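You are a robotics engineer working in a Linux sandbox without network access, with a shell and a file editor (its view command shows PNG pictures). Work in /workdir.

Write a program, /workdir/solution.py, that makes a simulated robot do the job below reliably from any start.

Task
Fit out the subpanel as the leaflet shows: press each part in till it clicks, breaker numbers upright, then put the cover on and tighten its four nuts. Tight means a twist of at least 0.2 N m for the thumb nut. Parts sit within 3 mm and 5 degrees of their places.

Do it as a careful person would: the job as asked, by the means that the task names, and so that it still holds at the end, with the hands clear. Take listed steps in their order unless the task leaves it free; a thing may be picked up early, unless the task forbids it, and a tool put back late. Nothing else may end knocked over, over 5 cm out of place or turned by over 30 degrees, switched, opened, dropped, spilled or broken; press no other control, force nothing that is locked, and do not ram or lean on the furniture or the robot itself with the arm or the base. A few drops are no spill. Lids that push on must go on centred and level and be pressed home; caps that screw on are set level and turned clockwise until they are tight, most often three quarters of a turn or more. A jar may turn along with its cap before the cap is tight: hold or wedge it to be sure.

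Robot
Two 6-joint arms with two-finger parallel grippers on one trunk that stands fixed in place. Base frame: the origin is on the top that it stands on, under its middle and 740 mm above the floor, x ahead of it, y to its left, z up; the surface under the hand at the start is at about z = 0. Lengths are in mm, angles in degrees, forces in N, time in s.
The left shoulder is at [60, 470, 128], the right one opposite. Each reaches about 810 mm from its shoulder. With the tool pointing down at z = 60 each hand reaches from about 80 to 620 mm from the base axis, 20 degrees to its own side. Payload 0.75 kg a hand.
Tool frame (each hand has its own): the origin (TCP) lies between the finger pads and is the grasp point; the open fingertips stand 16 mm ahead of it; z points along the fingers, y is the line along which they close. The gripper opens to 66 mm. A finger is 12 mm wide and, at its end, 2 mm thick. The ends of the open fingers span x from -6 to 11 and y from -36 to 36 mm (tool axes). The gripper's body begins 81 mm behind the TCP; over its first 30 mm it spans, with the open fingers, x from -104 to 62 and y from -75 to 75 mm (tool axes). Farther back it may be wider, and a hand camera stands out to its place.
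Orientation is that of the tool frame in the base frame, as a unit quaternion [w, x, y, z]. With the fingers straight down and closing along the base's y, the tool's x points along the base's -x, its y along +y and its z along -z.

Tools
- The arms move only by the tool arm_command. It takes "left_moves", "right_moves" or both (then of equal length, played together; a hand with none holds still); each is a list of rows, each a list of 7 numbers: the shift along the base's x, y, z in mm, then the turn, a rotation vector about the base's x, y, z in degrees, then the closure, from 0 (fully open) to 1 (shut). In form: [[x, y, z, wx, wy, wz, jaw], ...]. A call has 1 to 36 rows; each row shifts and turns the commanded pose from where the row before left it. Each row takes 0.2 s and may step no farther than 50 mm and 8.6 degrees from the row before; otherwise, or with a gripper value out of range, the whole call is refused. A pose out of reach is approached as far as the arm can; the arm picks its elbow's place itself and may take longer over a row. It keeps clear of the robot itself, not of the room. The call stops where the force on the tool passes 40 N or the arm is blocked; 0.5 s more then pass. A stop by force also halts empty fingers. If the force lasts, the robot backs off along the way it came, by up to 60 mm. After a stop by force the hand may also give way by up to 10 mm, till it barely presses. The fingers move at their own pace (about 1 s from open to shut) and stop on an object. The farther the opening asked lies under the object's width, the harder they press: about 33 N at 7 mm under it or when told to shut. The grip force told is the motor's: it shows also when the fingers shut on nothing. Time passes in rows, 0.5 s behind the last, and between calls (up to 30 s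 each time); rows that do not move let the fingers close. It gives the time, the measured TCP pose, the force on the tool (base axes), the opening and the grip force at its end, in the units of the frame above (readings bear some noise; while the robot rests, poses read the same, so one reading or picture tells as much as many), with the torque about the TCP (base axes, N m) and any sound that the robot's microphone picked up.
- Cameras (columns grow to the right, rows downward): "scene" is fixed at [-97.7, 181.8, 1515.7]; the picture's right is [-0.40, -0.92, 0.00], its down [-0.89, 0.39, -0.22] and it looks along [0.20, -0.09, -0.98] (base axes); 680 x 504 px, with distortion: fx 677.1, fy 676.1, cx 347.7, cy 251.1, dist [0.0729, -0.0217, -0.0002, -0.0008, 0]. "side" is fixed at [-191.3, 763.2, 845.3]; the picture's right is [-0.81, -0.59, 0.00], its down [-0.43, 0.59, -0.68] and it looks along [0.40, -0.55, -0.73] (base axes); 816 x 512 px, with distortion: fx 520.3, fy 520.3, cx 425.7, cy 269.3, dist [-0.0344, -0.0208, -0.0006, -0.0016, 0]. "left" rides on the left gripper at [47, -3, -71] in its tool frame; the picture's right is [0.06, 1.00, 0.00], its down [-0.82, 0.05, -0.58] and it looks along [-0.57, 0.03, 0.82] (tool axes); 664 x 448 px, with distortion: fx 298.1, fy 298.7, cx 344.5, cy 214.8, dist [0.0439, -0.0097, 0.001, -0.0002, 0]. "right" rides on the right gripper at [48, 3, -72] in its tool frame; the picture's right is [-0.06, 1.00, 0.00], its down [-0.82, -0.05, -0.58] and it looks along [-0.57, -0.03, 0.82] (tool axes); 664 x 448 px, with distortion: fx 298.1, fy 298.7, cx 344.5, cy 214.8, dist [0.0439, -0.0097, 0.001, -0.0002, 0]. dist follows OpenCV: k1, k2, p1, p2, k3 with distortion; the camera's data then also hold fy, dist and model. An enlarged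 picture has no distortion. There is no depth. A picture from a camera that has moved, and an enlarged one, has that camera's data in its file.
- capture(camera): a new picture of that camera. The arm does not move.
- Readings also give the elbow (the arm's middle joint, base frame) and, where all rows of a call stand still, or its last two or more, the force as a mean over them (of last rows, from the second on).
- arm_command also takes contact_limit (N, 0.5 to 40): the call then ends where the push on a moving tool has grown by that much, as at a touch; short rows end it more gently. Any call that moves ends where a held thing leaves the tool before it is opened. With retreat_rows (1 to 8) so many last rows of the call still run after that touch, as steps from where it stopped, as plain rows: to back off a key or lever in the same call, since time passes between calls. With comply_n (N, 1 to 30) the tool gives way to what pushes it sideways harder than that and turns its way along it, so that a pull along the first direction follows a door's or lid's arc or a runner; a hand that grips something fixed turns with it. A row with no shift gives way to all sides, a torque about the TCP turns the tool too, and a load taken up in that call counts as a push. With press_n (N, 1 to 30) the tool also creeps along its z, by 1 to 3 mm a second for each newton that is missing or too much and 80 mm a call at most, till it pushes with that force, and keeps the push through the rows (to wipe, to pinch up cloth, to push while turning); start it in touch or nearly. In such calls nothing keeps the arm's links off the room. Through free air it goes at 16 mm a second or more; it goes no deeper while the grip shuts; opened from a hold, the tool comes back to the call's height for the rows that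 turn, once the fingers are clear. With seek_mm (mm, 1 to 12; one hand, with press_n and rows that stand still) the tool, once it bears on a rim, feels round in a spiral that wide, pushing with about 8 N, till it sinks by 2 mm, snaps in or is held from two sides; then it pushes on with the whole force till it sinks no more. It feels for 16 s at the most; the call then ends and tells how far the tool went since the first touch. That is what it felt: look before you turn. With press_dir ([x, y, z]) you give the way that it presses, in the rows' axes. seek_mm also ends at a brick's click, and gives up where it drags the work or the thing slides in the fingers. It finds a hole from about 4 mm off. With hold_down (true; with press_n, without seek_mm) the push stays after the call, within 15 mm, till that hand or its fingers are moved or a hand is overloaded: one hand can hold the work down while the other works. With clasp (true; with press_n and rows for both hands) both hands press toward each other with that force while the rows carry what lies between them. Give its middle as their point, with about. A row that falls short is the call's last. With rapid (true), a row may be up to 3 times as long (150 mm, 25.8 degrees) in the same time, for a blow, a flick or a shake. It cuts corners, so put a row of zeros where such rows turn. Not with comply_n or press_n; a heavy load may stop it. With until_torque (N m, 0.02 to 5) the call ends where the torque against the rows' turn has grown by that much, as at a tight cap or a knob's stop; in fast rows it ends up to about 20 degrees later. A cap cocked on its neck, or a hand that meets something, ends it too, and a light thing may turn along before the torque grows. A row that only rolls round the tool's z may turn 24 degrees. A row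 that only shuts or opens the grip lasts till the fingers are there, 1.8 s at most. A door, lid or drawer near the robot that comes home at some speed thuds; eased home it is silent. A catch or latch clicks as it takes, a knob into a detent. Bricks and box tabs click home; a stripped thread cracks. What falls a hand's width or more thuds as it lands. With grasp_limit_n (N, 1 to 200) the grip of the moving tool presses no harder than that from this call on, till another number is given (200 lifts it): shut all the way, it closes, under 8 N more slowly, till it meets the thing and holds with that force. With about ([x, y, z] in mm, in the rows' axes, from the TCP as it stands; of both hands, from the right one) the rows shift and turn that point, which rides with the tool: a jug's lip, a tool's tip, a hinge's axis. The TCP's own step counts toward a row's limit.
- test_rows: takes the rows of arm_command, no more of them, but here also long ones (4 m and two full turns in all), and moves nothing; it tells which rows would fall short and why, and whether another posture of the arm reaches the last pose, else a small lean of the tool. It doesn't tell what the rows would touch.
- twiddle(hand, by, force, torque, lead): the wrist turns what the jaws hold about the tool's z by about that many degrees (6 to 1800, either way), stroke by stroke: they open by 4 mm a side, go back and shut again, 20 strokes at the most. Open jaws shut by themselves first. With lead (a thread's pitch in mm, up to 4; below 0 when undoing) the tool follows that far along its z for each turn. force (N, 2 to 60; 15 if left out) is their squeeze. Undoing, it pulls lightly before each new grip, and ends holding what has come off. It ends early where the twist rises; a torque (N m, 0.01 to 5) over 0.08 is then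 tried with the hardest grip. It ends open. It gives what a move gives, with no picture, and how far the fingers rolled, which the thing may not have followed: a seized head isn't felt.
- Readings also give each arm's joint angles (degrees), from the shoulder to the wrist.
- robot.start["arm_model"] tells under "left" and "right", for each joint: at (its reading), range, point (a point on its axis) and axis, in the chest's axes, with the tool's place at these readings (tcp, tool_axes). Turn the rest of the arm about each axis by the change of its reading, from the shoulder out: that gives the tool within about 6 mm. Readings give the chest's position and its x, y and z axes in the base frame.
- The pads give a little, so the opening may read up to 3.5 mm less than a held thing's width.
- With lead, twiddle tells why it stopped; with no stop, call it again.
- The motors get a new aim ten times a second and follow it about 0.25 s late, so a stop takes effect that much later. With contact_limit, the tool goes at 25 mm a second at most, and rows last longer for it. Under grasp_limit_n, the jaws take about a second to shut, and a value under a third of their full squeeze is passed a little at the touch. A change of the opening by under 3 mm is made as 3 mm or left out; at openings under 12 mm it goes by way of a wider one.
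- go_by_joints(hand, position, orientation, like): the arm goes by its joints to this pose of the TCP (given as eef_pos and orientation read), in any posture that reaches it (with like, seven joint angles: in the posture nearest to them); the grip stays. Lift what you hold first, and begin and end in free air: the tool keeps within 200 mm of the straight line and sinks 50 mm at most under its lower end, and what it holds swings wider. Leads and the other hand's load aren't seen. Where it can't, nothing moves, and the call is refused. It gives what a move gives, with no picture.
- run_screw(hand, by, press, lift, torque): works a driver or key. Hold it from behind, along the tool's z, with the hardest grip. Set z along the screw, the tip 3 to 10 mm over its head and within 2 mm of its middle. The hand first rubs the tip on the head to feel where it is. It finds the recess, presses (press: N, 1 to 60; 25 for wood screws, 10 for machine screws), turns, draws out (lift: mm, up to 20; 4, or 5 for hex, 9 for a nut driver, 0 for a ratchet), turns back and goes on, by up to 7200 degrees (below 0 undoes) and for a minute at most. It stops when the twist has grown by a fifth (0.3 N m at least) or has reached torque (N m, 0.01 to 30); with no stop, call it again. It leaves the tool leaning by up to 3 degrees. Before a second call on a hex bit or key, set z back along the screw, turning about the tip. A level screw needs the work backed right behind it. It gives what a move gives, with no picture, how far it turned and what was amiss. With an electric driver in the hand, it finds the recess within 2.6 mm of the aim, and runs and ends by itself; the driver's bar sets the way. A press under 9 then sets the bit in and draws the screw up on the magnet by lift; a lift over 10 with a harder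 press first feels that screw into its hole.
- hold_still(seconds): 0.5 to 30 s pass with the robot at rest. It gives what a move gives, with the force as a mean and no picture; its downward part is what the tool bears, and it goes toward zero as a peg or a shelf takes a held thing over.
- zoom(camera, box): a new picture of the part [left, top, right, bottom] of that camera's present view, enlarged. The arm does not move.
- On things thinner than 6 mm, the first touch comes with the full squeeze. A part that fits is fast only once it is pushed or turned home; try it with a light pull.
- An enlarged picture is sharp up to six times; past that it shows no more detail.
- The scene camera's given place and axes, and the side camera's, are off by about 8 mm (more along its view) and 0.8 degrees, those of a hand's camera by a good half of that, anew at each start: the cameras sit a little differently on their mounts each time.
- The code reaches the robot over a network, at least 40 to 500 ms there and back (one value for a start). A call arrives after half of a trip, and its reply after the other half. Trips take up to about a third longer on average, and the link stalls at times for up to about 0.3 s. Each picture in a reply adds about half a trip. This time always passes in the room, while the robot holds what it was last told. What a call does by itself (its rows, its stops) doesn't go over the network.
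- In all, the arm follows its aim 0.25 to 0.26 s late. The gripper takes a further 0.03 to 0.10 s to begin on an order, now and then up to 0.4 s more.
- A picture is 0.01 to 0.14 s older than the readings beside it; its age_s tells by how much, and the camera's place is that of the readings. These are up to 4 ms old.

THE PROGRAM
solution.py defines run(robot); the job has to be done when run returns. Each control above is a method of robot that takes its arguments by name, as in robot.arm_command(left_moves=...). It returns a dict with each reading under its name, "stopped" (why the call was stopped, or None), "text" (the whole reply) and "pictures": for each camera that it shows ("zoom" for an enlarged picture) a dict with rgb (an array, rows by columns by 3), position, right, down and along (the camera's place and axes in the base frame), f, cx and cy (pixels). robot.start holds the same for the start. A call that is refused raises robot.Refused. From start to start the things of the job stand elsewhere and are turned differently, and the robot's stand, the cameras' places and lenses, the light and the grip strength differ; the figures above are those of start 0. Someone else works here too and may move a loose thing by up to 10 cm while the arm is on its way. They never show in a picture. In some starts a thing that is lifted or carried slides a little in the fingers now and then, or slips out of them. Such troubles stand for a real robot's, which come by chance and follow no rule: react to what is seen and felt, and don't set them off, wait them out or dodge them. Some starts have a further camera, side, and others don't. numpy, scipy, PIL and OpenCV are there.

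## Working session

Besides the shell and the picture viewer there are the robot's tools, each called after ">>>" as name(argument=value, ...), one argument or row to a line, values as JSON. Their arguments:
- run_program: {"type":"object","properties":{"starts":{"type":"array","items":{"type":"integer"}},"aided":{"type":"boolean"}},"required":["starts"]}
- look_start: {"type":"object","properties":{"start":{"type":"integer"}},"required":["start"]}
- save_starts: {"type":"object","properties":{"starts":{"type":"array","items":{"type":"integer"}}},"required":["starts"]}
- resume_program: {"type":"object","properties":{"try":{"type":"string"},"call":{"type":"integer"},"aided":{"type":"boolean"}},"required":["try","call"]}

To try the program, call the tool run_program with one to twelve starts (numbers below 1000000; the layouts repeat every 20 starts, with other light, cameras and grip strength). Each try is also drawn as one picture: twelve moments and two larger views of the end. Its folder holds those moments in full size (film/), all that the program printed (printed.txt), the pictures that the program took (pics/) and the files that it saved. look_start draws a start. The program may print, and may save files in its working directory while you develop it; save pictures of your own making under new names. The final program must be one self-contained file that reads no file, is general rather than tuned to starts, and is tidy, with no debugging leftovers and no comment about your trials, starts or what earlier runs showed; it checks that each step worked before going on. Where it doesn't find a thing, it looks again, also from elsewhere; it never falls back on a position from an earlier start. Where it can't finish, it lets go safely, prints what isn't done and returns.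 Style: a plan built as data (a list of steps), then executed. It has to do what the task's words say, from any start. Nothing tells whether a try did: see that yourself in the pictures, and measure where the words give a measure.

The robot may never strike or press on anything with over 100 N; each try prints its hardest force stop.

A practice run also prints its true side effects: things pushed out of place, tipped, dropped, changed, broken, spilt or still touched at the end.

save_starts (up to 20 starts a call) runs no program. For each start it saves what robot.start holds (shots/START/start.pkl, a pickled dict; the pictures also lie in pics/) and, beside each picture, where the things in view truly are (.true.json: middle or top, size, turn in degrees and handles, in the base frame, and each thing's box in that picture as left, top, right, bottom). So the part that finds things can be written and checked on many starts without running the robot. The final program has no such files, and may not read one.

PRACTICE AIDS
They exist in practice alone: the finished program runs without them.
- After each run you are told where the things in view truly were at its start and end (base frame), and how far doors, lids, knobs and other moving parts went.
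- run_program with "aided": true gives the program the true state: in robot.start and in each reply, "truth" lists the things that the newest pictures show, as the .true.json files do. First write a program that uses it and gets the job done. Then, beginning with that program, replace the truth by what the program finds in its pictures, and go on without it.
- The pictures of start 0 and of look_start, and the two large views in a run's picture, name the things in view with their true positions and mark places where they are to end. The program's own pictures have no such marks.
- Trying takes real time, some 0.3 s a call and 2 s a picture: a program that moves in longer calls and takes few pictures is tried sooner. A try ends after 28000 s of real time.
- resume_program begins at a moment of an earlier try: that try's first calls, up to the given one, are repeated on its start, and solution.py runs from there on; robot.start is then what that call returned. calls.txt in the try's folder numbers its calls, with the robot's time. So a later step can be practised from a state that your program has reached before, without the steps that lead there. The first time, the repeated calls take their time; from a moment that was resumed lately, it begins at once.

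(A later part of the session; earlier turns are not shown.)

```bash
cd /workdir && cat src/b_models.py src/c_find.py
```

```text
# ---------------------------------------------------------------- the things of the job

FLOOR, RIM, SLOT, PITCH = 14.0, 67.5, 26.5, 1.25
HOLES = [(-82, 75), (-82, 0), (-82, -75)]
LUGS = [(76.1, 21), (76.1, -21)]
STUDS = [(-104, 134), (104, -134), (104, 134), (-104, -134)]


def both(span):
    return span, (-span[1], -span[0])


def disc(x, y, radius, z, colour):
    return x, y, radius, z - 0.3, z + 0.02, colour, 1.0


def panel_shape():
    blocks = [box((-118, 118), (-166, 166), (0, 10), WOOD, 0), box((-117, 117), (-147, 147), (0, FLOOR), GREY, 0),
              box((-48.3, 38.5), (-108, 108), (FLOOR, 19.5), DARK),
              box((8.9, 29.7), (-104.4, 104.4), (19.5, 19.7), COPPER)]
    blocks += [box(x, (-148, 148), (0, RIM), GREY, 0.5) for x in both((115, 118))]
    blocks += [box((-118, 118), y, (0, RIM), GREY, 0.5) for y in both((145, 148))]
    blocks += [box(x, y, (64, RIM), GREY, 0.5) for x in both((92.8, 115)) for y in both((122.8, 145))]
    blocks += [box(x, (-108, 108), (19.5, 26), DARK) for x in ((-48.3, -43.2), (33.4, 38.5))]
    blocks += [box((11.5, 27.3), (y - 0.8, y + 0.8), (19.7, 27.4), (150, 75, 40), 0.5)
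               for y in SLOT * (np.arange(8) - 3.5)]
    blocks += [box((38.5, x), (y - 5, y + 5), (FLOOR, 14.5), COPPER) for x, y in LUGS]
    for y, colour in ((86.1, WHITE), (-86.1, GREEN)):
        blocks += [box((62.8, 89.6), (y - 34.5, y + 34.5), (FLOOR, 14.3), colour, 0)]
        blocks += [box(x, (y - 34.5, y + 34.5), (FLOOR, 18), colour) for x in ((62.8, 66.6), (85.8, 89.6))]
        blocks += [box((62.8, 89.6), (y + a, y + b), (FLOOR, 18), colour) for a, b in both((30.7, 34.5))]
    drums = [(x, y, 3.8, RIM, 81.4, STEEL, 0.5) for x, y in STUDS]
    drums += [(x, y, 7.9, FLOOR, 30, STEEL, 1.0) for x, y in LUGS]
    drums += [disc(x, y, 11, FLOOR, (85, 70, 48)) for x, y in HOLES]
    return Shape(blocks, drums, 4.0)


def leaflet_shape():
    front = [(x + 148 * up, y, 257 * up) for up in (0, 1) for y in (-210, 210) for x in (0, 2)]
    return Shape([(np.array(front, float), (225, 222, 210), 1.0)], spacing=10.0)


def cover_shape():
    blocks = [box(x, (-148, 148), (0, 2), SHEET) for x in ((-118, -28.4), (18.3, 118))]
    blocks += [box((-28.4, 18.3), y, (0, 2), SHEET) for y in both((106.8, 148))]
    blocks += [box((36.3, 47.7), (-34.5, 34.5), (2, 24.5), BLACK, 0.5), box((-70.8, -34.4), (-106.2, 106.2), (2, 2.1), WHITE)]
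    return Shape(blocks, [disc(x, y, 4.4, 2, WOOD) for x, y in STUDS], 4.0)


def breaker_shape(colour, poles=1):
    more = SLOT / 2 * (poles - 1)
    blocks = [box((-38, 38), (-12.6 - more, 12.6 + more), (0, 46), BLACK),
              box((-22, 22), (-12.6 - more, 12.6 + more), (46, 60), colour),
              box((-2, 6.4), (-5.5 - more, 5.5 + more), (60, 69), BLACK, 0.5)]
    return Shape(blocks, [(-30.5, y, 3.9, 46, 47, STEEL, 1.0) for y in {-more, more}], 2.5)


def bar_shape(colour):
    return Shape([box((-9.1, 9.1), (-30, 30), (0, 15), colour),
                  box((-5.1, 5.1), (-28, 28), (15, 25.1), TIN)], spacing=2.0)


def round_shape(neck, shoulder, radius, top, colour, bore, shade):
    return Shape([], [(0, 0, radius, shoulder, top, colour, 1.0), (0, 0, neck, 0, shoulder, colour, 0.5),
                      disc(0, 0, bore, top, shade), disc(0, 0, bore, 0.28, shade)], 2.0)


def cap_shape():
    return Shape([], [(0, 0, 12.5, 0, 22, YELLOW, 1), (0, 0, 11.5, 22, 23, YELLOW, 0), disc(0, 0, 9.5, 0.28, (110, 85, 20))], 2)


@dataclass(eq=False)
class Kind:
    """A kind of thing, with its origin in the middle of its underside."""
    name: str
    shape: Shape
    period: float = 360  # the turn after which it looks the same; 0 if it is round
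    width: float = 0  # to fit it, the fingers close on this width, along its x,
    grip: float = 0  # with their tips at this height,
    handle: float = 0  # this far along its x
    entry: float = 0  # how far over its seat it first meets the panel
    sunk: float = 3.5  # and under which height it is in
    top: float = 0  # the height at which fingertips press it home,
    straddle: float = 0  # with this opening
    pinches: tuple = ()  # where it can be held if it has fallen: the axis to close along, the width, the middle
    faces_robot: bool = False


def breaker(name, colour, poles=1):
    more = SLOT * (poles - 1)
    pinches = [(0, 44, (0, y, 54)) for y in {0, -more / 2, more / 2}] + [(2, 46, (x, 0, 23)) for x in (-31, 31)]
    pinches += [(1, 25.2 + more, (x, 0, z)) for x, z in ((0, 46), (0, 28), (0, 12), (-24, 26), (24, 26))]
    return Kind(name, breaker_shape(colour, poles), 360, 44, 48.5, entry=6.5, top=60, straddle=30, pinches=pinches)


def bar(name, colour):
    pinches = [(axis, width, (0, y, z)) for axis, width, z in ((0, 10.2, 21), (0, 18.2, 8), (2, 25.1, 12.5)) for y in (0, -20, 20)]
    return Kind(name, bar_shape(colour), 180, 10.2, 18, entry=4, sunk=2.6, top=25.1, pinches=pinches + [(1, 56, (0, 0, 21)), (1, 60, (0, 0, 9))])


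PANEL = Kind("panel", panel_shape(), faces_robot=True)
LEAFLET = Kind("leaflet", leaflet_shape(), faces_robot=True)
COVER = Kind("cover", cover_shape(), 360, 12, 5, handle=42, entry=14.5, pinches=[(0, 12, (42, 0, 13))])
BUSHING = Kind("bushing", round_shape(10.7, 9, 16, 22, WHITE, 7.3, (85, 85, 85)), 0, 32, 13.5, entry=9,
               top=22, straddle=22, pinches=[(0, 32, (0, 0, 15.5)), (2, 22, (0, 0, 11))])
LUG_COVER = Kind("lug cover", cap_shape(), 0, 25, 11, entry=18, sunk=7, top=23, pinches=[(0, 25, (0, 0, 12)), (2, 23, (0, 0, 11.5))])
NUT = Kind("thumb nut", round_shape(8.3, 5.3, 12.8, 14.6, BRASS, 4.05, (70, 45, 15)), 0, 25.6, 3.5, entry=11.8, sunk=10.1,
           pinches=[(0, 25.6, (0, 0, 10)), (2, 14.6, (0, 0, 7.3))])
NEUTRAL_BAR, GROUND_BAR = bar("neutral bar", (178, 174, 168)), bar("ground bar", GREEN)
DOUBLE_BREAKER, RED_BREAKER = breaker("double breaker", BLACK, 2), breaker("red breaker", RED)
BLUE_BREAKER, YELLOW_BREAKER = breaker("blue breaker", BLUE), breaker("yellow breaker", YELLOW)


# ---------------------------------------------------------------- finding things

@lru_cache(None)
def top_view(kind):
    """The kind seen from above: the size of a cell, and for each height and colour the cells that show it."""
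    points = kind.shape.points
    cell = max(2.0, np.ptp(points[:, :2], axis=0).max() / 50)
    n = int(np.linalg.norm(points[:, :2], axis=1).max() / cell) + 4
    x, y = (a.ravel() for a in np.mgrid[-n:n + 1, -n:n + 1] * cell)
    eye = np.array([0.01, 0.01, 1e4])
    depth, solid, _ = kind.shape.cast(eye, unit(np.c_[x, y, 0 * x] - eye))
    hit = np.isfinite(depth)
    keys = np.c_[np.round((eye[2] - depth[hit]) / (2 * cell)) * 2 * cell, kind.shape.colours[solid[hit]]]
    patches = []
    for key in np.unique(keys, axis=0):
        mask = np.zeros(len(x), np.float32)
        mask[hit] = (keys == key).all(1)
        if mask.sum() > 0.03 * hit.sum():
            patches.append((key[0], tone(key[1:]), mask.reshape(2 * n + 1, -1)))
    return cell, patches


def alike(tones, expected):
    """How like the expected tones the seen ones are, from 0 to 1."""
    spread = (0.45, 0.2, 0.25) + np.abs(expected) * (0, 0.35, 0.35)
    return np.exp(-(((tones - expected) / spread) ** 2).sum(-1)).astype(np.float32)


def resembles(picture, points, expected):
    pixels = picture.pixels(points)
    return picture.inside(pixels) * alike(sample(picture.tones(1.2), pixels) - picture.tint, expected)


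def suspects(pictures, kind, yaws):
    """The places on the table whose colours look most like the kind from above."""
    cell, patches = top_view(kind)
    n = len(patches[0][2]) // 2
    x, y = np.meshgrid(*(np.arange(low - n * cell, high + n * cell, cell) for low, high in TABLE.T), indexing="ij")
    whole = sum(mask for _, _, mask in patches)
    ring = cv2.dilate(whole, np.ones((7, 7))) - cv2.dilate(whole, np.ones((3, 3)))
    layers = []
    for z, colour, mask in patches:
        layer = np.max([resembles(picture, np.stack([x, y, z + 0 * x], -1), colour) for picture in pictures], 0)
        share = np.sqrt(mask.sum()) / sum(np.sqrt(m.sum()) for _, _, m in patches)
        layers.append((layer, share * (mask / mask.sum() - 0.7 * ring / ring.sum())))
    scores = np.array([sum(cv2.filter2D(layer, -1, cv2.warpAffine(mask, spin, mask.shape)) for layer, mask in layers)
                       for spin in (cv2.getRotationMatrix2D((n, n), yaw, 1) for yaw in yaws)])
    best = scores.max(0) * within(TABLE, np.dstack([x, y]))
    peaks = np.argwhere((best == cv2.dilate(best, np.ones((9, 9)))) & (best > 0.1))
    peaks = sorted(map(tuple, peaks), key=lambda p: -best[p])[:25]
    return [level(x[p], y[p], yaws[scores[:, p[0], p[1]].argmax()]) for p in peaks]


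def measure(pictures, kind, T, spread, others=(), reaches=(8, 5, 3, 2), pivot=None):
    """Fits a thing that is near the pose T to the pictures: its pose and the share of its edges that are seen.
    spread is how far it may be off; without a pivot, along and about the base's axes through its middle."""
    pivot = inv(T) @ pose(apply(T, kind.shape.centre)) if pivot is None else pivot
    plain = fit(pictures, kind.shape, T, spread, others, reaches, pivot)[:2]
    if plain[1] > 0.7 or (kind.shape.glaring.tops == kind.shape.tops).all():
        return plain
    glaring = fit(pictures, kind.shape.glaring, T, spread, [(shape.glaring, U) for shape, U in others], reaches, pivot)[:2]
    return max(plain, glaring, key=lambda trial: trial[1])


def slid(picture, kind, T, reach, others):
    """The pose, shifted level by up to reach mm to where the thing's edges agree best with the picture."""
    middle = apply(T, kind.shape.centre)
    ray = apply(sweep(picture, kind.shape, T, reach * picture.scale(T), others), kind.shape.centre) - picture.eye
    return shifted(T, *(picture.eye + ray * (middle - picture.eye)[2] / ray[2] - middle))


def footprint(shape, T):
    return cv2.convexHull(apply(T, shape.points)[:, :2].astype(np.float32))


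def overlaps(shape, T, others):
    mine = footprint(shape, T)
    return any(cv2.intersectConvexConvex(mine, footprint(*other))[0] > 0.25 * cv2.contourArea(mine) for other in others)


def hue_match(picture, kind, T, others=()):
    """How well the colours of the thing's faces agree with the picture, from 0 to 1."""
    shape = kind.shape
    points, normals, solids = apply(T, shape.skin[0]), shape.skin[1] @ T[:3, :3].T, shape.skin[2]
    facing = (normals * unit(picture.eye - points)).sum(1) * picture.shows(points, [(shape, T), *others])
    likeness = np.max([resembles(picture, points, look.tones(solids, normals[:, 2])) for look in (shape, shape.glaring)], 0)
    matches, weights = [0.0], [1e-3]
    for colour in np.unique(shape.colours, axis=0):
        mine = (shape.colours[solids] == colour).all(1) & (facing > 0.4)
        if mine.sum() > 3:
            matches.append(np.percentile(likeness[mine], 70))
            weights.append(np.sqrt(mine.sum()) * (0.2 + np.linalg.norm(tone(colour)[1:])))
    return np.average(matches, weights=weights)


def on_wood(picture, kind, T, others):
    """The share of a thing's surroundings in the picture that looks like the table, or like one of the others."""
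    outline, scale = cv2.convexHull(picture.pixels(apply(T, kind.shape.points)).astype(np.float32))[:, 0], picture.scale(T)
    outward = np.array([(np.cos(a), np.sin(a)) for a in np.radians(range(0, 360, 10))])
    ring = outline[(outward @ outline.T).argmax(1)] + 7 * scale * outward
    ring = ring[picture.inside(ring) & np.isinf(trace(others, picture.eye, picture.rays(ring))[0])]
    yellowness = (sample(picture.tones(1.2), ring) - picture.tint - tone(WOOD))[:, 2] if len(ring) else np.zeros(1)
    return np.mean(np.abs(yellowness) < 0.12)


def in_view(picture, kind, T, others=()):
    """The share of a thing that lies in the picture and behind none of the others."""
    return picture.shows(apply(T, kind.shape.points[::len(kind.shape.points) // 60 + 1]), others).mean()


def best_view(pictures, kind, T):
    return max(pictures, key=lambda picture: in_view(picture, kind, T) * picture.scale(T) ** 0.4)


def find(pictures, kind, others=(), count=1):
    """Up to count things of the kind that stand on the table, as (score, pose), the surest first."""
    step = 4 if top_view(kind)[0] > 2 else 12
    yaws = np.arange(-40, 41, step) if kind.faces_robot else np.arange(0, kind.period or 1, step)
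    guesses = (T for T in suspects(pictures, kind, yaws)
               if not overlaps(kind.shape, T, others) and in_view(best_view(pictures, kind, T), kind, T, others) > 0.45)
    trials, found = [], []
    for guess in islice(guesses, count + 3):
        picture = best_view(pictures, kind, guess)
        first = int(np.clip(3 * top_view(kind)[0] * picture.scale(guess), 5, 24))
        for flip in (0, 180) if kind.period == 360 and not kind.faces_robot else (0,):
            T, score = measure([picture], kind, guess @ level(0, 0, flip), (10, 10, 1.5, 0.5, 0.5, 10), others,
                               (first, first * 2 // 3, 5, 3, 2, 2))
            score *= 1 if kind.faces_robot or kind is COVER else min(1.2 * on_wood(picture, kind, T, others), 1) ** 2
            trials.append((score * hue_match(picture, kind, T, others), level(T[0, 3], T[1, 3], yaw_of(T))))
    for score, T in sorted(trials, key=lambda trial: -trial[0]):
        if not overlaps(kind.shape, T, [*others, *((kind.shape, place) for _, place in found)]):
            found.append((score, T))
    return found[:count]


class Survey:
    """Tells, for every second pixel of a picture, how well a scene explains it. If there is an earlier picture
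    of the same view, with the scene as it was then, it stands in for the scene wherever that is unchanged."""

    def __init__(self, picture, scene, earlier=None, then=()):
        seen = picture.tones(1.2)[::2, ::2]
        self.picture, self.scene, self.seen = picture, scene, seen - picture.tint
        self.rays = picture.rays(np.indices(seen.shape[:2])[::-1].transpose(1, 2, 0) * 2.0)
        depth, expected = trace(scene + picture.hand, picture.eye, self.rays.reshape(-1, 3))
        self.depth = np.minimum(depth.reshape(seen.shape[:2]), picture.eye[2] / np.maximum(-self.rays[..., 2], 0.05))
        self.explained = cv2.dilate(alike(self.seen, expected.reshape(seen.shape)), np.ones((3, 3)))
        high = (picture.eye[2] + self.rays[..., 2] * self.depth > 140).astype(np.uint8)
        self.open = cv2.dilate(high, np.ones((9, 9) if picture.hand else (3, 3))) == 0
        if earlier:
            moved = ~np.isclose(trace(then, picture.eye, self.rays.reshape(-1, 3))[0], depth).reshape(seen.shape[:2])
            change = seen - earlier.tones(1.2)[::2, ::2]
            same = np.exp(-(((change - np.median(change, axis=(0, 1))) / 0.1) ** 2).sum(-1))
            self.explained = np.where(cv2.dilate(moved.astype(np.uint8), np.ones((7, 7))), self.explained,
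                                      np.maximum(same, 0.5 * self.explained))

    def cells(self, pixels):
        return np.moveaxis(np.clip(pixels[..., ::-1] / 2 + 0.5, 0, np.array(self.depth.shape) - 1).astype(int), -1, 0)

    def confirms(self, kind, T):
        """Whether the picture looks as it should where it shows a thing of the scene."""
        points = apply(T, kind.shape.skin[0])
        points = points[self.picture.shows(points, self.scene)]
        return len(points) < 20 or sample(self.explained, self.picture.pixels(points) / 2).mean() > 0.55

    @lru_cache(4)
    def evidence(self, kind):
        """For each pixel and each solid of the kind: how much better that solid explains it than the scene does."""
        solids = np.arange(len(kind.shape.colours))
        likeness = np.max([alike(self.seen[:, :, None], look.tones(solids, 0 * solids + upward))
                           for look, upward in ((kind.shape, 0.2), (kind.shape, 1), (kind.shape.glaring, 1))], 0)
        return np.log((likeness + 0.12) / (self.explained[..., None] + 0.12)).astype(np.float32)

    def supports(self, kind, T):
        """The mean evidence over what the picture would show of a thing that is not in the scene."""
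        points, normals, solids = apply(T, kind.shape.skin[0]), kind.shape.skin[1] @ T[:3, :3].T, kind.shape.skin[2]
        facing = np.maximum((normals * unit(self.picture.eye - points)).sum(1), 0) * self.picture.shows(points, [(kind.shape, T), *self.scene])
        return facing @ self.evidence(kind)[*self.cells(self.picture.pixels(points)), solids] / max(facing.sum(), 1)

    def strangers(self, kind):
        """The patches on the table that the scene does not explain and that have the kind's colours: (strength, place)."""
        places = self.picture.eye + self.rays * (self.depth - kind.shape.size[2] / 3)[..., None]
        size = kind.shape.radius * self.picture.focal[0] / np.median(self.depth) / 2
        large = np.bincount(kind.shape.skin[2], minlength=len(kind.shape.colours)) > 40
        strength = self.open * within(TABLE, places) * np.maximum(self.evidence(kind)[..., large].max(-1), 0)
        strength = cv2.GaussianBlur(strength, (0, 0), 0.45 * size, borderType=cv2.BORDER_CONSTANT)
        peaks = (strength == cv2.dilate(strength, np.ones((int(size) + 3,) * 2))) & (strength > 0.15)
        return list(zip(strength[peaks], places[peaks]))

    def resting_poses(self, kind, place):
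        """The likeliest poses of a thing that lies on the scene near the place. From each face down and each
        turn, random steps climb toward a pose that covers the evidence and lies low."""
        shape, evidence, random = kind.shape, self.evidence(kind), np.random.default_rng(0)
        points, normals, solids = shape.skin[0] - shape.centre, *shape.skin[1:]
        relief = Relief(self.scene, place + 3 * shape.radius * np.array([[-1], [1]]))
        faces = [(0, 0, 0), (90, 0, 0), (180, 0, 0), (-90, 0, 0), (0, 90, 0), (0, -90, 0)]
        faces = faces[:1] if kind is COVER else faces if kind.period else faces[:3]
        turns = np.array([turn(0, 0, yaw) @ turn(face) for face in faces for yaw in range(0, 360, 30)])
        middles, rows = np.tile(place, (len(turns), 1)), np.arange(len(turns))
        for spread in np.geomspace(1, 0.1, 20):
            steps = random.normal(size=(len(turns), 24, 6)) * spread * np.r_[[0.3 * shape.radius] * 3, 14, 14, 14]
            steps[:, 0], steps[:, 1:9, 3:5] = 0, 0
            turns = Rotation.from_rotvec(steps[..., 3:].reshape(-1, 3), degrees=True).as_matrix().reshape(-1, 24, 3, 3) @ turns[:, None]
            middles = middles[:, None] + steps[..., :3]
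            middles[..., 2] += relief.lift(middles[:, :, None] + points @ turns.swapaxes(2, 3))
            cloud = middles[:, :, None] + points @ turns.swapaxes(2, 3)
            pixels = self.picture.pixels(cloud)
            row, column = self.cells(pixels)
            shown = self.picture.inside(pixels) & (np.linalg.norm(cloud - self.picture.eye, axis=-1) < self.depth[row, column] + 4)
            facing = np.maximum(unit(self.picture.eye - place) @ turns @ normals.T, 0)
            merits = (shown * facing * evidence[row, column, solids]).mean(-1) - 0.05 * middles[..., 2] / shape.radius
            best = merits.argmax(1)
            turns, middles, merits = turns[rows, best], middles[rows, best], merits[rows, best]
        marks, poses = np.eye(3)[0 if kind.period else 2:] * shape.radius + shape.centre, []
        for i in np.argsort(-merits):
            T = pose(middles[i], turns[i]) @ pose(-shape.centre)
            if all(np.abs(apply(T, marks) - apply(other, marks)).max() > 0.35 * shape.radius for other in poses):
                poses.append(T)
        return poses[:12]
```

```bash
cd /workdir && cat src/d_arm.py
```

```text
# ---------------------------------------------------------------- the arms

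DOWN = pose(rotation=np.diag([-1.0, 1.0, -1.0]))
OPEN, TIP = 66.0, 16.0
PADS = np.array([2.0, 0, TIP - 4])  # where the fingers hold a thing, in the tool frame
FINGER = (48, 48, 50)
GRAIN = np.repeat([0.1, 0.01], 3)  # of a row's numbers; what rounding drops is carried over to the next row
STIFFNESS = np.array([1.4, 4.7, 4.4, 0.9, 1.3, 0.42])  # N m for a degree by which a joint trails its command


def finger_section(z, opening, side):
    """The four corners of a finger's cross-section at z along the tool."""
    back = TIP - z
    return [(x, side * (opening / 2 + 0.078 * back + y), z)
            for y in (0, min(1.5 + 0.274 * back, 22)) for x in (-1.4 - 0.319 * back, 8.5 + 0.226 * back + 7 * (z < -43))]


@lru_cache(64)
def finger_shape(opening):
    spans = ((TIP, -28, 1), (-28, -40, 0), (-40, -46, 0), (-46, -70, 0))
    return Shape([(np.array(finger_section(a, opening, side) + finger_section(b, opening, side)), FINGER, weight)
                  for side in (1, -1) for a, b, weight in spans], spacing=2.0)


@lru_cache(64)
def hand_points(opening):
    """Points on the outside of the fingers, the camera and the gripper's body, in the tool frame."""
    sections = np.array([finger_section(z, opening, side) for z in np.r_[TIP:-75:-7] for side in (1, -1)])
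    fingers = np.vstack([sections.reshape(-1, 3), (sections[:, 0::2] + sections[:, 1::2]).reshape(-1, 3) / 2])
    body = np.mgrid[-100:58:5j, -71:71:5j, -77:-170:3j].reshape(3, -1).T
    return np.vstack([fingers, body, [(60, y, -62) for y in (-20, 0, 20)]])


class Chain:
    """The kinematics of one arm."""

    STRETCH = 598.0

    def __init__(self, model, chest):
        self.real = [j for j, axis in enumerate(model["axis"]) if np.any(axis)]
        self.axes, self.points = unit(np.array(model["axis"])[self.real]), np.array(model["point"])[self.real]
        self.rest, self.range = np.array(model["at"])[self.real], np.array(model["range"])[self.real]
        self.chest, self.tool = chest, pose(model["tcp"], square(model["tool_axes"]))
        self.shoulder, self.wrist = apply(chest, self.points[1]), apply(inv(self.tool), self.points[4])

    def forward(self, q):
        """The tool's pose, and how it shifts and turns for a degree of each joint."""
        T, axes, points = self.chest, [], []
        turns = Rotation.from_rotvec(self.axes * (q - self.rest)[:, None], degrees=True).as_matrix()
        for axis, point, R in zip(self.axes, self.points, turns):
            axes.append(T[:3, :3] @ axis)
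            points.append(apply(T, point))
            T = T @ pose(point - R @ point, R)
        T = T @ self.tool
        return T, np.c_[np.radians(np.cross(axes, T[:3, 3] - np.array(points))), axes].T

    def solve(self, goal, q):
        for _ in range(20):
            T, J = self.forward(q)
            miss = gap(T, goal)
            if np.abs(miss).max() < 0.005:
                break
            step = np.linalg.solve(J.T @ J + 1e-3 * np.eye(6), J.T @ miss)
            q = q + step * min(1, 25 / np.abs(step).max())
        return q

    def span(self, goal):
        return np.linalg.norm(apply(goal, self.wrist) - self.shoulder)

    def joints(self, goal):
        """Joint angles for a pose with the elbow up and the wrist bent, or None if it is out of reach."""
        if not 170 < self.span(goal) <= self.STRETCH:
            return None
        now, then = self.points[4] - self.points[1], apply(goal, self.wrist) - self.shoulder
        swing = np.degrees(np.arctan2(then[1], then[0]) - np.arctan2(now[1], now[0])) * self.axes[0, 2]
        q = np.array([self.rest[0] + swing, 20, 80, 0, 80, 0])
        T, J = self.forward(q)
        q[5] = gap(T, goal)[3:] @ J[3:, 5]
        q = (self.solve(goal, q) + 180) % 360 - 180
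        inside = np.all(q > self.range[:, 0] + 4) and np.all(q < self.range[:, 1] - 4) and abs(q[3]) < 90 and q[4] > 18
        return q if inside and np.abs(gap(self.forward(q)[0], goal)).max() < 0.1 else None

    def leaned(self, goal, about, least):
        """The pose, leaning back to the shoulder about a point of the tool as far as it has to for the arm to reach."""
        across, pivot = unit(np.cross(goal[:3, 3] - self.shoulder, (0, 0, 1))), apply(goal, about)
        leans = (pose(pivot, turn(across * a)) @ pose(-pivot) @ goal for a in np.arange(least, 55, 0.5))
        return next((T for T in leans if self.span(T) <= self.STRETCH), goal)


class Failed(Exception):
    """A move or a step did not work."""


class Arm:
    """One arm. Its true joint angles are its readings plus offsets. Friction keeps each joint behind its
    command by a lead of sag + drag while it moves up and sag - drag while it moves down; both are learnt."""

    def __init__(self, robot, side):
        start = robot.start
        self.robot, self.side, self.sign = robot, side, 1 if side == "left" else -1
        self.chain = Chain(start["arm_model"][side], pose(start["chest position"], square(start["chest axes"])))
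        self.q, self.opening, self.jaw = self.chain.rest, start[side + "_grip_width"], OPEN
        self.offsets, self.base, self.residue, self.tints = np.zeros(6), np.eye(4), np.zeros(6), []
        self.told_mount = inv(self.chain.forward(self.q)[0]) @ Picture(start["pictures"][side]).place
        self.mount = self.seen_mount = self.told_mount
        self.aim, self.aim_known, self.reply, self.clicks, self.holding = self.q, False, start, 0, 0.0
        self.leads = np.array([[0, 0.25], [-0.95, 0.6], [-0.5, 0.45], [0, 0.1], [0, 0.15], [0, 0.25]], float)
        self.doubt = np.tile(np.diag([0.3, 0.1]) ** 2, (6, 1, 1))

    def placed(self, q):
        """The true pose of the tool at these readings."""
        return self.base @ self.chain.forward(q + self.offsets)[0]

    @property
    def tool(self):
        return self.placed(self.q)

    def joints(self, goal):
        """The readings at which the tool truly has this pose, or None."""
        q = self.chain.joints(inv(self.base) @ goal)
        return None if q is None else q - self.offsets

    def leaned(self, goal, about=(0, 0, 0), least=0):
        return self.base @ self.chain.leaned(inv(self.base) @ goal, about, least)

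    def needed(self, goal):
        """The readings for a pose, which leans and rolls if the arm gets there no other way."""
        for least, roll in product(range(0, 50, 4), (0, 8, -8)):
            if (q := self.joints(self.leaned(goal @ level(0, 0, roll), least=least))) is not None:
                return q
        raise Failed(f"the {self.side} arm can't reach {goal[:3, 3].round()}")

    def near(self, goal, q):
        """The readings for a pose, or a leaning one if that is too far, that lie nearest to q."""
        return self.chain.solve(inv(self.base) @ self.leaned(goal), q + self.offsets) - self.offsets

    def load(self, q):
        """Sag and drag of the shoulder grow with the reach."""
        return np.array([1, abs(self.chain.forward(q)[1][2, 1]) / 7, 1, 1, 1, 1])

    def lead(self, q, direction=0):
        return self.load(q) * (self.leads[:, 0] + self.leads[:, 1] * direction)

    def rates(self, point):
        """How a point that rides with the tool shifts and turns for a degree of each joint."""
        J = self.chain.forward(self.q + self.offsets)[1]
        J[:3] += np.radians(np.cross(J[3:].T, self.tool[:3, :3] @ point)).T
        return J

    @property
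    def force(self):
        return np.array(self.reply.get(self.side + "_mean force", self.reply[self.side + "_force"]))

    def read(self, reply):
        self.reply, self.opening = reply, reply[self.side + "_grip_width"]
        self.clicks += any(line.startswith("heard") and "snap" in line for line in reply["text"].splitlines())
        w, x, y, z = reply[self.side + "_orientation"]
        told = pose(reply[self.side + "_eef_pos"], Rotation.from_quat((x, y, z, w)).as_matrix())
        q = np.array(reply[self.side + "_joint angles"])[self.chain.real]
        T, J = self.chain.forward(q)
        self.q = q + np.linalg.solve(J.T @ J + 2 * np.eye(6), J.T @ gap(T, told))
        return reply

    def look(self):
        picture = Picture(self.robot.capture(camera=self.side)["pictures"][self.side])
        self.q = self.chain.solve(picture.place @ inv(self.told_mount), self.q)
        picture.place, picture.hand = self.tool @ self.mount, [(finger_shape(round(self.opening * 2) / 2), self.tool)]
        self.tints = [*self.tints, picture.tint][:9]
        picture.tint = np.median(self.tints, axis=0)
        return picture

    def call(self, control, **arguments):
        """Runs a control that moves the arm. Returns why it stopped or fell short, or None."""
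        try:
            reply = self.read(control(**arguments))
        except self.robot.Refused as refusal:
            self.aim, self.aim_known = self.q + self.lead(self.q), False
            raise Failed(f"the {self.side} arm refuses: {refusal}") from refusal
        stopped = reply["stopped"] or next((line for line in reply["text"].splitlines() if "out of reach" in line), None)
        if stopped:
            self.aim, self.aim_known = self.q + self.lead(self.q), False
        if self.holding and self.opening < self.holding - 4:
            self.holding = 0.0
            raise Failed(f"the {self.side} hand lost what it held")
        return stopped

    def reset(self, goal):
        """Goes to a pose in free air by a call that also makes the commanded pose known again."""
        q = self.needed(goal)
        T = self.chain.forward(q + self.lead(q))[0]
        x, y, z, w = Rotation.from_matrix(T[:3, :3]).as_quat()
        if not self.call(self.robot.go_by_joints, hand=self.side, position=T[:3, 3].tolist(), orientation=[w, x, y, z],
                         like=self.reply[self.side + "_joint angles"]):
            self.aim, self.aim_known = q + self.lead(q), True
        LOG("reset", self.aim - self.q, gap(goal, self.tool))  #DBG

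    def send(self, aims, **options):
        """Plays joint commands, one to a row. Returns why the arm stopped short, or None."""
        for first in range(0, len(aims), 36):
            poses = [self.chain.forward(q)[0] for q in [self.aim, *aims[first:first + 36]]]
            totals = np.cumsum([self.residue, *(gap(a, b) for a, b in zip(poses, poses[1:]))], axis=0)
            sent = np.round(totals / GRAIN) * GRAIN
            self.residue = totals[-1] - sent[-1]
            rows = [[*map(float, step.round(2)), 1 - self.jaw / OPEN] for step in np.diff([0 * GRAIN, *sent[1:]], axis=0)]
            self.aim = aims[first:first + 36][-1]
            if stopped := self.call(self.robot.arm_command, **{self.side + "_moves": rows}, **options):
                return stopped
        return None

    def learn(self, before, asked):
        """Updates sag and drag from where the joints came to rest after a move."""
        moved, lead, (T, J) = self.q - before, self.aim - self.q, self.chain.forward(self.q)
        if self.chain.span(T) > 565:  # nearly stretched, the elbow may lag with hardly any effect on the tool
            idle = np.linalg.svd(J * np.array([[1], [1], [1], [5], [5], [5]]))[2][-1]
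            lead -= idle / idle[2] * (lead - self.lead(self.q, np.sign(asked)))[2]
        lead /= self.load(self.q)
        wander = 0.04 + np.array([0, 0.012, 0.008, 0, 0.003, 0]) * np.abs(moved[1:3]).sum()
        for j in range(6):
            self.doubt[j] += np.diag([wander[j], 0.4 * wander[j]]) ** 2
            h = np.array([1, np.sign(asked[j])])
            surprise, variance = lead[j] - h @ self.leads[j], h @ self.doubt[j] @ h + 0.13 ** 2
            if h[1] and surprise ** 2 < 2 + 9 * variance and (moved[j] * h[1] > 0.12 or surprise * h[1] > 0):
                gain = self.doubt[j] @ h / variance
                self.leads[j] += gain * surprise
                self.leads[j, 1] = np.clip(self.leads[j, 1], 0.05, 1.5)
                self.doubt[j] -= np.outer(gain, h @ self.doubt[j])

    def follow(self, path, speed=45.0, free=True, spin=7.8, **options):
        """Moves through these readings, at most speed mm and spin degrees a row, and eases into the last.
        free says that nothing should be in the way."""
        before, aims, points = self.q, [], np.array([self.q, *path])
        asked = np.where(np.abs(np.diff(points, axis=0)) > 0.05, np.diff(points, axis=0), 0)
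        idle = ~asked.any(0) & (np.abs(points[-1] - self.q) < 0.05)
        fine = np.array([self.aim, *(q + np.where(idle, self.aim - self.q, self.lead(q, np.sign(move)))
                                     for a, b, move in zip(points, points[1:], asked) for q in np.linspace(a, b, 7)[1:])])
        poses = [self.chain.forward(q)[0] for q in fine]
        gaps = np.array([gap(a, b) for a, b in zip(poses, poses[1:])])
        rows = np.maximum(np.linalg.norm(gaps[:, :3], axis=1) / speed, np.linalg.norm(gaps[:, 3:], axis=1) / spin)
        clock = np.r_[0, np.cumsum(rows + 1e-9)]
        ease = [t for t in clock[-1] - np.array([0.55, 0.15]) if t > 0.1] + [clock[-1]]
        for t in [*np.linspace(0, ease[0], int(np.ceil(ease[0])) + 1)[1:], *ease[1:]]:
            aims.append(np.array([np.interp(t, clock, column) for column in fine.T]))
        stopped = self.send(aims, **options, **({"rapid": True} if spin > 8 else {}))
        if free and stopped:
            raise Failed(stopped)
        if free and self.aim_known:
            self.learn(before, asked[-1])
        return stopped

    def line(self, start, goal):
        """Readings along a straight line between two poses of about the same turn."""
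        way = gap(start, goal)
        shares = np.linspace(0, 1, int(np.linalg.norm(way[:3]) / 30) + 2)[1:]
        poses = [pose(start[:3, 3] + s * way[:3], turn(s * way[3:]) @ start[:3, :3]) for s in shares]
        return [self.needed(T) for T in poses]

    def slide(self, goal, **options):
        return self.follow(self.line(self.tool, goal), **options)

    def rise(self, by, **options):
        """Goes straight up into free air."""
        goal = shifted(self.tool, 0, 0, by)
        self.slide(goal, **options)
        if not self.aim_known:
            self.reset(goal)

    def travel(self, goal, height):
        """Goes up to the height, across and down to the goal. In a wide swing it draws the hand in."""
        here = self.tool
        above = shifted(goal, 0, 0, max(height - goal[2, 3], 0))
        path = self.line(here, shifted(here, 0, 0, height - here[2, 3])) if here[2, 3] < height - 3 else []
        first, last = path[-1] if path else self.q, self.needed(above)
        ends = np.array([self.placed(first)[:3, 3], self.placed(last)[:3, 3]])
        for share in np.linspace(0, 1, int(np.linalg.norm(ends[1] - ends[0]) / 50) + 2)[1:-1]:
            q = first + share * (last - first)
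            T = self.placed(q)
            out = (ends[0] + share * (ends[1] - ends[0]) - self.chain.shoulder) * (1, 1, 0)
            drawn = np.clip(np.linalg.norm(out) - 400, 0, 2 * abs(last[0] - first[0])) * np.sin(np.pi * share)
            path.append(self.near(shifted(T, *(-drawn * unit(out))), q))
        self.follow(path + [last] + (self.line(above, goal) if goal[2, 3] < height else []))

    def glide(self, goal, scene, cargo=()):
        """Goes to the goal on a straight course, unhurried, and keeps the hand and these points of the tool's
        frame just clear of the scene on the way."""
        here, last = self.tool, self.needed(goal)
        way = goal[:3, 3] - here[:3, 3]
        shares = np.linspace(0, 1, int(max(np.linalg.norm(way[:2]) / 20, np.abs(last - self.q).max() / 12)) + 2)
        guesses = self.q + shares[:, None] * (last - self.q)
        stations = [pose(here[:3, 3] + share * way, self.placed(q)[:3, :3]) for share, q in zip(shares, guesses)]
        body = np.vstack([hand_points(round(max(self.opening, self.jaw))), *cargo])
        points = np.array([apply(T, body) for T in stations])
        lifts = np.maximum(Relief(scene, points.reshape(-1, 3), 24).lift(points) + 22, 0)
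        lifts = (lifts - 0.8 * np.linalg.norm(way[:2]) * np.abs(shares - shares[:, None])).max(1)
        stations = [shifted(T, 0, 0, lift) for T, lift in zip(stations, lifts)]
        path = self.line(here, stations[0]) if lifts[0] > 1 else []
        path += [self.near(T, q) for T, q in zip(stations[1:], guesses[1:])]
        self.follow(path + (self.line(stations[-1], goal) if lifts[-1] > 1 else []), 22)

    def settle(self, goal, within, point=(0, 0, 0), tries=6):
        """Nudges the joints till a point that rides with the tool is within (shifts and turns) of where the goal
        has it. Joints stick and slip, so each nudge moves only those that are worth the scatter."""
        for attempt in range(tries + 1):
            miss = gap(self.tool @ pose(point), goal @ pose(point)) / within
            LOG("settle", self.side, miss * within)  #DBG
            if np.abs(miss).max() < 1 or attempt == tries:
                return miss * within
            J, choices = self.rates(point) / np.array(within)[:, None], []
            for chosen in np.array(list(np.ndindex((2,) * 6)), bool)[1:]:
                step = np.zeros(6)
                step[chosen] = np.linalg.lstsq(J[:, chosen], miss, rcond=None)[0]
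                scatter = 0.1 + np.maximum(0.2 - np.abs(step), 0) + (0, 0.15 * (step[1] < 0), 0, 0, 0, 0)
                cost = ((miss - J @ step) ** 2).sum() + ((J * scatter)[:, chosen] ** 2).sum() + 0.02 * step @ step
                choices.append((cost, step))
            self.follow([self.q + min(choices, key=lambda choice: choice[0])[1]])

    def push(self, newtons, point, direction=(0, 0, -1)):
        """Presses at a point that rides with the tool, by commanding each joint ahead as far as its share of the
        force bends it. With no force the arm only takes its load off."""
        bend = np.degrees(self.rates(point)[:3].T @ direction) * newtons / 1000 / STIFFNESS
        aim = self.q + self.lead(self.q, np.clip(bend / 0.2, -1, 1)) + bend
        way = gap(self.chain.forward(self.aim)[0], self.chain.forward(aim)[0])
        return self.send([*np.linspace(self.aim, aim, int(np.linalg.norm(way[:3]) / 8) + 3)[1:], aim, aim, aim])

    def grip(self, opening):
        self.jaw, self.holding = float(np.clip(opening, 0, OPEN)), 0.0
        self.send([self.aim])

    def find_mount(self, backdrops):
        """Finds the camera's true place on the gripper from the open fingers in its picture. The brightest of
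        several pictures of them shows them best."""
        picture, tool, shape, trials = copy(self.look()), self.tool, finger_shape(OPEN), []
        picture.rgb, picture.hand = np.max([picture.rgb, *backdrops], 0), []
        for depth in (-12, -6, 0, 6, 12):
            T = sweep(picture, shape, tool @ pose((0, 0, depth)), 45)
            trials.append(fit([picture], shape, pose(T[:3, 3], tool[:3, :3]), (5, 5, 5, 0.5, 0.5, 0.5), (),
                              (20, 14, 8, 5, 3, 3), pose(self.mount[:3, 3]), tool))
        T, score, _ = max(trials, key=lambda trial: trial[1])
        LOG("fingers", self.side, score, six(inv(self.mount) @ inv(T) @ picture.place))  #DBG
        if score < 0.5:
            raise Failed(f"the {self.side} camera does not show the fingers")
        self.mount = self.seen_mount = inv(T) @ picture.place


def calibrate(arms, views, panel):
    """Sets the arms' joint offsets and camera mounts so that all views of the panel agree; returns its pose.
    A view is (arm, readings, the panel's pose in the camera's frame, the covariance of that pose)."""
    spread = np.tile([1, 1, 1, 2.5, 1.5, 3, 0.6, 0.6, 0.8, 0.4, 0.4, 0.4, 0.7, 0.7, 1, 0.2, 0.2, 0.01], len(arms))
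    floor = np.diag([0.15, 0.15, 0.15, 0.05, 0.05, 0.04]) ** 2
    weights = [np.linalg.cholesky(np.linalg.inv(0.25 * covariance + floor)).T for *_, covariance in views]

    def misses(x):
        for arm, values in zip(arms, (x[3:] * spread).reshape(len(arms), -1)):
            arm.offsets, arm.mount = values[:6], arm.seen_mount @ nudge(values[6:12])
            arm.base = pose(arm.chain.shoulder) @ nudge(values[12:]) @ pose(-arm.chain.shoulder)
        back = inv(level(*x[:3]))
        return np.concatenate([x[3:], *(weight @ six(back @ arm.placed(q) @ arm.mount @ T)
                                        for (arm, q, T, _), weight in zip(views, weights))])

    x = np.r_[panel[:2, 3], yaw_of(panel), np.zeros(len(spread))]
    x = least_squares(misses, x, loss="soft_l1", f_scale=2, ftol=1e-4).x
    LOG("calib", x[:3], (x[3:] * spread).reshape(len(arms), -1), np.abs(misses(x)[len(spread):]).reshape(-1, 6).max(1))  #DBG
    misses(x)
    return level(*x[:3])
```

```bash
cd /workdir && cat src/e_ways.py src/z_plan.py
```

```text
# ---------------------------------------------------------------- ways to hold and carry

TILTS = (0, 8, 16, 24, 34, 45)
WAYS = [(False, 0), (False, 8), (False, 16), (True, 0), (True, 8), (False, 24), (True, 16), (True, 24),
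        (False, 34), (True, 34), (False, 45), (True, 45)]  # by way of the table or not, and the last tilt; best first


def fallen(T):
    """0 for a thing that is upright, 1 for one on its side, 2 for one upside down."""
    return int(T[2, 2] < 0.7) + int(T[2, 2] < -0.7)


@dataclass(eq=False)
class Thing:
    kind: Kind
    pose: np.ndarray
    fitted: bool = False
    lost: bool = False
    sought: bool = False  # in vain

    @property
    def stands(self):
        return self.pose[2, 2] > 0.988 and self.pose[2, 3] < 3


@dataclass
class Hold:
    """A way in which an arm holds a thing that has the given pose: grasp is the tool's pose in the thing's frame."""
    arm: Arm
    pose: np.ndarray
    grasp: np.ndarray
    width: float
    slack: float  # how much wider than that the fingers open
    cost: float = 0.0

    @property
    def tool(self):
        return self.pose @ self.grasp

    @property
    def opening(self):
        return min(self.width + self.slack, OPEN)


def fitting_grasp(kind, spin, tilt):
    """The grasp with which a thing is fitted, turned by spin and tilted about the closing line."""
    height = kind.grip + 4 * np.cos(np.radians(tilt)) + 6 * abs(np.sin(np.radians(tilt)))
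    return level(kind.handle, 0, 90 + spin, height) @ DOWN @ pose(rotation=turn(0, tilt, 0)) @ pose(-PADS)


@lru_cache(None)
def all_grasps(kind):
    """Every grasp at the kind's pinches in which the fingers touch it nowhere else: (grasp, width)."""
    grasps = []
    for (axis, width, middle), angle, flip in product(kind.pinches, range(0, 360, 10), (0, 180)):
        R = np.roll(np.eye(3), axis - 1, 0) @ turn(0, angle, 0) @ turn(0, 0, flip)
        depth = 5 if kind.period or axis < 2 else kind.shape.size[0] / 2 - 3.5  # the tips reach past a bore
        grasp = pose(middle, R) @ pose((-3.5, 0, depth - TIP))
        if kind.shape.distance(apply(grasp, finger_shape(round(width + 2)).points)) > 0:
            spins = range(0, 180, 15) if axis < 2 and not kind.period else (0,)
            grasps += [(level(0, 0, spin) @ grasp, width) for spin in spins]
    return grasps


def stances(grasp):
    """The tilts of the tool at which a thing in this grasp can be set down, and how far it then has to settle."""
    axis = grasp[2] if abs(grasp[2, 1]) < 0.7 else grasp[0]
    tilts = [(90 * k - np.degrees(np.arctan2(axis[0], axis[2])) + 180) % 360 - 180 for k in range(4)]
    return [(tilt - settle * np.sign(tilt), settle) for tilt in tilts for settle in (0, 6, 12) if 0 <= abs(tilt) - settle < 53]


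def room(tool, opening, others, tips=True):
    """How far the hand, with or without its fingertips, stays from the table and the other things."""
    points = hand_points(round(opening))
    points = apply(tool, points if tips else points[points[:, 2] < 5])
    near = [(shape, T) for shape, T in others if np.linalg.norm(points - apply(T, shape.centre), axis=1).min() < shape.radius + 15]
    return min([points[:, 2].min() + 6, *(shape.distance(apply(inv(T), points)) for shape, T in near)])


class Ways:
    """The ways in which the arms can hold and carry one thing among the others."""

    def __init__(self, thing, arms, others, misses):
        self.thing, self.kind, self.arms, self.others, self.misses = thing, thing.kind, arms, others, misses

    def rated(self, hold):
        """Whether the hold is in reach and has room; sets its cost."""
        arm, tool = hold.arm, hold.tool
        swings = (-35, 35) if self.kind is NUT and hold.pose[2, 3] > RIM + 3 else (0,)
        span = max(arm.chain.span(hold.pose @ level(0, 0, swing) @ hold.grasp) for swing in swings)
        if span > Chain.STRETCH or (spare := room(tool, hold.opening, self.others)) < 1.5 or (q := arm.joints(tool)) is None:
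            return False
        if tool[2, 2] > -0.9 and arm.joints(arm.leaned(shifted(tool, 0, 0, 140))) is None:
            return False
        above = room(shifted(tool, 0, 0, 9), hold.opening, self.others)
        missed = sum(np.abs(gap(tool, other)).max() < 12 for other in self.misses)
        hold.cost += 0.3 * max(12 - spare, 0) + max(12 - above, 0) + 0.1 * max(span - 570, 0) + (q[5] / 120) ** 2 + 3 * missed
        return True

    def holds(self, arm, place, tilt, slack):
        """The best hold with this tilt on the upright thing at that place, for each grasp that symmetry keeps apart."""
        kind, best = self.kind, {}
        for spin in np.arange(0, 360, 180 if kind.period else 15):
            key = spin if kind.period == 360 else 0
            hold = Hold(arm, place @ level(0, 0, spin - key), fitting_grasp(kind, key, tilt), kind.width, slack)
            if self.rated(hold):
                best[key] = min(hold, best.get(key, hold), key=lambda choice: choice.cost)
        return best

    def carry(self, arm, start, end, tilt):
        """The best pair of holds, at the start and at the end, with which this arm can carry the thing, or None."""
        ends = self.holds(arm, end, tilt, 8)
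        starts = self.holds(arm, start, tilt, 16) if ends else {}
        return min(((starts[key], ends[key]) for key in starts if key in ends), key=cost_of, default=None)

    @cached_property
    def clearance(self):
        """A map of how far each place of the worktop is from its border and the other things."""
        relief = Relief(self.others, WORKTOP)
        free = np.pad(relief.heights[1:-1, 1:-1] == 0, 1).astype(np.uint8)
        relief.heights = -relief.CELL * cv2.distanceTransform(free, cv2.DIST_L2, 5)
        return relief

    def free_places(self, arms, rest, yaws, roomy, apart):
        """Poses of the thing on the table, turned from the pose rest, that are clear of the rest; the best first."""
        spots = np.mgrid[80:520:12, -500:580:12, 0:1].reshape(3, -1).T
        spans = np.max([np.linalg.norm((spots - arm.chain.shoulder)[:, :2], axis=1) for arm in arms], 0)
        spots, spans, places = spots[spans < 640], spans[spans < 640], []
        for yaw in yaws:
            spare = -self.clearance.lift(spots[:, None] + apply(level(0, 0, yaw) @ rest, self.kind.shape.skin[0][::4]) * (1, 1, 0))
            costs = np.abs(spans - 400).clip(50) + 0.15 * np.linalg.norm(spots - self.thing.pose[:3, 3], axis=1)
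            costs = np.where(spare > 16, costs + 2 * np.maximum(roomy - spare, 0), np.inf)
            for _ in range(max(24 // len(yaws), 5)):
                best = costs.argmin()
                places += [(costs[best], *spots[best, :2], yaw)] if np.isfinite(costs[best]) else []
                costs[np.linalg.norm(spots - spots[best], axis=1) < apart] = np.inf
        return [level(*place) @ rest for _, *place in sorted(places)]

    def relay(self, tilt, finishers, goal):
        """A carry to a place on the table from which one of the finishers (arm, tilt) takes the thing to the goal."""
        starts = [(min(hold.cost for hold in holds.values()), arm, signed) for arm in self.arms for signed in {tilt, -tilt}
                  if (holds := self.holds(arm, self.thing.pose, signed, 16))]
        for (_, arm, signed), (last, last_tilt) in product(sorted(starts, key=lambda start: start[0]), finishers):
            places = self.free_places((arm, last), np.eye(4), range(0, 360, 45) if self.kind.period else (0,), 50, 20)
            pairs = ((cost_of(pair) + cost_of(rest), pair) for place in places
                     if (pair := self.carry(arm, self.thing.pose, place, signed)) and (rest := self.carry(last, place, goal, last_tilt)))
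            if pairs := list(islice(pairs, 4)):
                return min(pairs, key=lambda choice: choice[0])[1]
        return None

    def landings(self, hold, tilt):
        """The holds in which the arm, with the tool at this tilt, sets the thing down on a free place; the best first."""
        shape, held = self.kind.shape, DOWN @ pose(rotation=turn(0, tilt, 0)) @ inv(hold.grasp)
        rest = shifted(held, *-apply(held, shape.centre)[:2], -apply(held, shape.points)[:, 2].min())
        if apply(rest @ hold.grasp, hand_points(round(hold.opening)))[:, 2].min() < 2:
            return []
        places = self.free_places([hold.arm], rest, range(0, 360, 30), 50 if self.kind is COVER else 110, 70)
        ends = [Hold(hold.arm, place, hold.grasp, hold.width, hold.slack, 0.04 * rank) for rank, place in enumerate(places)]
        return sorted(filter(self.rated, ends), key=lambda end: end.cost + abs(end.arm.joints(end.tool)[3]) / 20)

    def righting(self, start, must_turn=False):
        """The first of the carries that get the thing from the pose start to stand upright on a free place, or None."""
        plans = []
        for (grasp, width), arm in product(all_grasps(self.kind), self.arms):
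            hold, tool = Hold(arm, start, grasp, width, 12), start @ grasp
            lean = np.degrees(np.arccos(np.clip(-tool[2, 2], -1, 1)))
            if lean < 53 and abs(tool[2, 1]) < 0.72:
                lever = np.linalg.norm(apply(grasp, PADS) - self.kind.shape.centre)
                hold.cost = (lean / 40) ** 2 + 8 * tool[2, 1] ** 2 + lever / 40 + max(width - 52, 0) / 4
                turns = [((tilt / 40) ** 2 + settle / 8 + 6 * left, tilt, left) for tilt, settle in stances(grasp)
                         if (left := fallen(DOWN @ pose(rotation=turn(0, tilt, 0)) @ inv(grasp))) <= fallen(start) - must_turn]
                if turns and self.rated(hold):
                    plans += [(hold.cost + cost, hold, tilt, left) for cost, tilt, left in turns]
        pairs = ((hold, end, left) for _, hold, tilt, left in sorted(plans, key=lambda plan: plan[0])[:60]
                 for end in self.landings(hold, tilt)[:3 if must_turn else 14])
        return next(((hold, end) for hold, end, left in islice(pairs, 4 if must_turn else 40)
                     if not left or self.righting(end.pose, True)), None)


def cost_of(holds):
    return sum(hold.cost for hold in holds)


def route(candidates, goal):
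    """The next carry that brings one of several like things toward the goal: the thing, the holds at the start
    and at the end, and whether that end is the goal. What no arm can carry all the way goes by way of the table."""
    first = candidates[0]
    finishers = lru_cache(None)(lambda size: [(arm, tilt) for arm in first.arms for tilt in {size, -size}
                                              if first.holds(arm, goal, tilt, 8)])
    for by_table, size in WAYS:
        if by_table:
            hops = (([(ways.thing, pair) for ways in candidates if (pair := ways.relay(tilt, finishers(size), goal))]
                     for tilt in TILTS) if finishers(size) and first.kind is not COVER else ())
            hops = next(filter(None, hops), [])
        else:
            hops = [(ways.thing, pair) for ways in candidates for arm, tilt in finishers(size)
                    if (pair := ways.carry(arm, ways.thing.pose, goal, tilt))]
        if hops:
            thing, pair = min(hops, key=lambda hop: cost_of(hop[1]))
            return thing, *pair, not by_table
    return None


# ---------------------------------------------------------------- the plan

@dataclass(eq=False)
class Step:
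    name: str
    action: object
    kind: Kind
    seat: np.ndarray  # in the panel's frame
    beside: tuple = (0, 0)  # it comes down at this offset, clear of its neighbour


SINGLES = [RED_BREAKER, BLUE_BREAKER, YELLOW_BREAKER, RED_BREAKER, RED_BREAKER, BLUE_BREAKER]
PLAN = [
    *(Step(f"bushing {i + 1}", Job.press_in, BUSHING, level(*hole, z=5)) for i, hole in enumerate(HOLES)),
    Step("neutral bar", Job.press_in, NEUTRAL_BAR, level(76.2, 86.1, z=FLOOR)),
    Step("ground bar", Job.press_in, GROUND_BAR, level(76.2, -86.1, z=FLOOR)),
    *(Step(f"lug cover {i + 1}", Job.press_in, LUG_COVER, level(*lug, z=FLOOR)) for i, lug in enumerate(LUGS)),
    Step("main breaker in slots 1 and 2", Job.press_in, DOUBLE_BREAKER, level(-5, 3 * SLOT, z=19.5)),
    *(Step(f"{kind.name} in slot {i + 3}", Job.press_in, kind, level(-5, (1.5 - i) * SLOT, z=19.5), (0, -7))
      for i, kind in enumerate(SINGLES)),
    Step("cover", Job.lay_on, COVER, level(0, 0, z=RIM)),
    *(Step(f"thumb nut {i + 1}", Job.screw_on, NUT, level(*stud, z=71.7)) for i, stud in enumerate(STUDS)),
]


def attempt(job, name, action, tries):
    """Runs an action till it works, letting go after each setback; returns whether it worked."""
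    for _ in range(tries):
        try:
            action()
            return True
        except Failed as reason:
            print(f"{name}: {reason}")
            LOG("FAILED", name, reason)  #DBG
            job.let_go()
            CHECKPOINT(job, "failed", step=name)  #DBG
    return False


def carry_out(job, step):
    job.tidy_up(step.kind)
    step.action(job, step)


def run(robot):
    job, undone = Job(robot), list(PLAN)
    if attempt(job, "getting ready", job.get_ready, 3):
        while undone and attempt(job, undone[0].name, lambda: carry_out(job, undone[0]), 7):
            undone.pop(0)
    for arm in job.arms:
        attempt(job, "taking the hands clear", lambda: job.park(arm), 2)
    print("Not done: " + ", ".join(step.name for step in undone) if undone else "The subpanel is fitted out and closed.")
```

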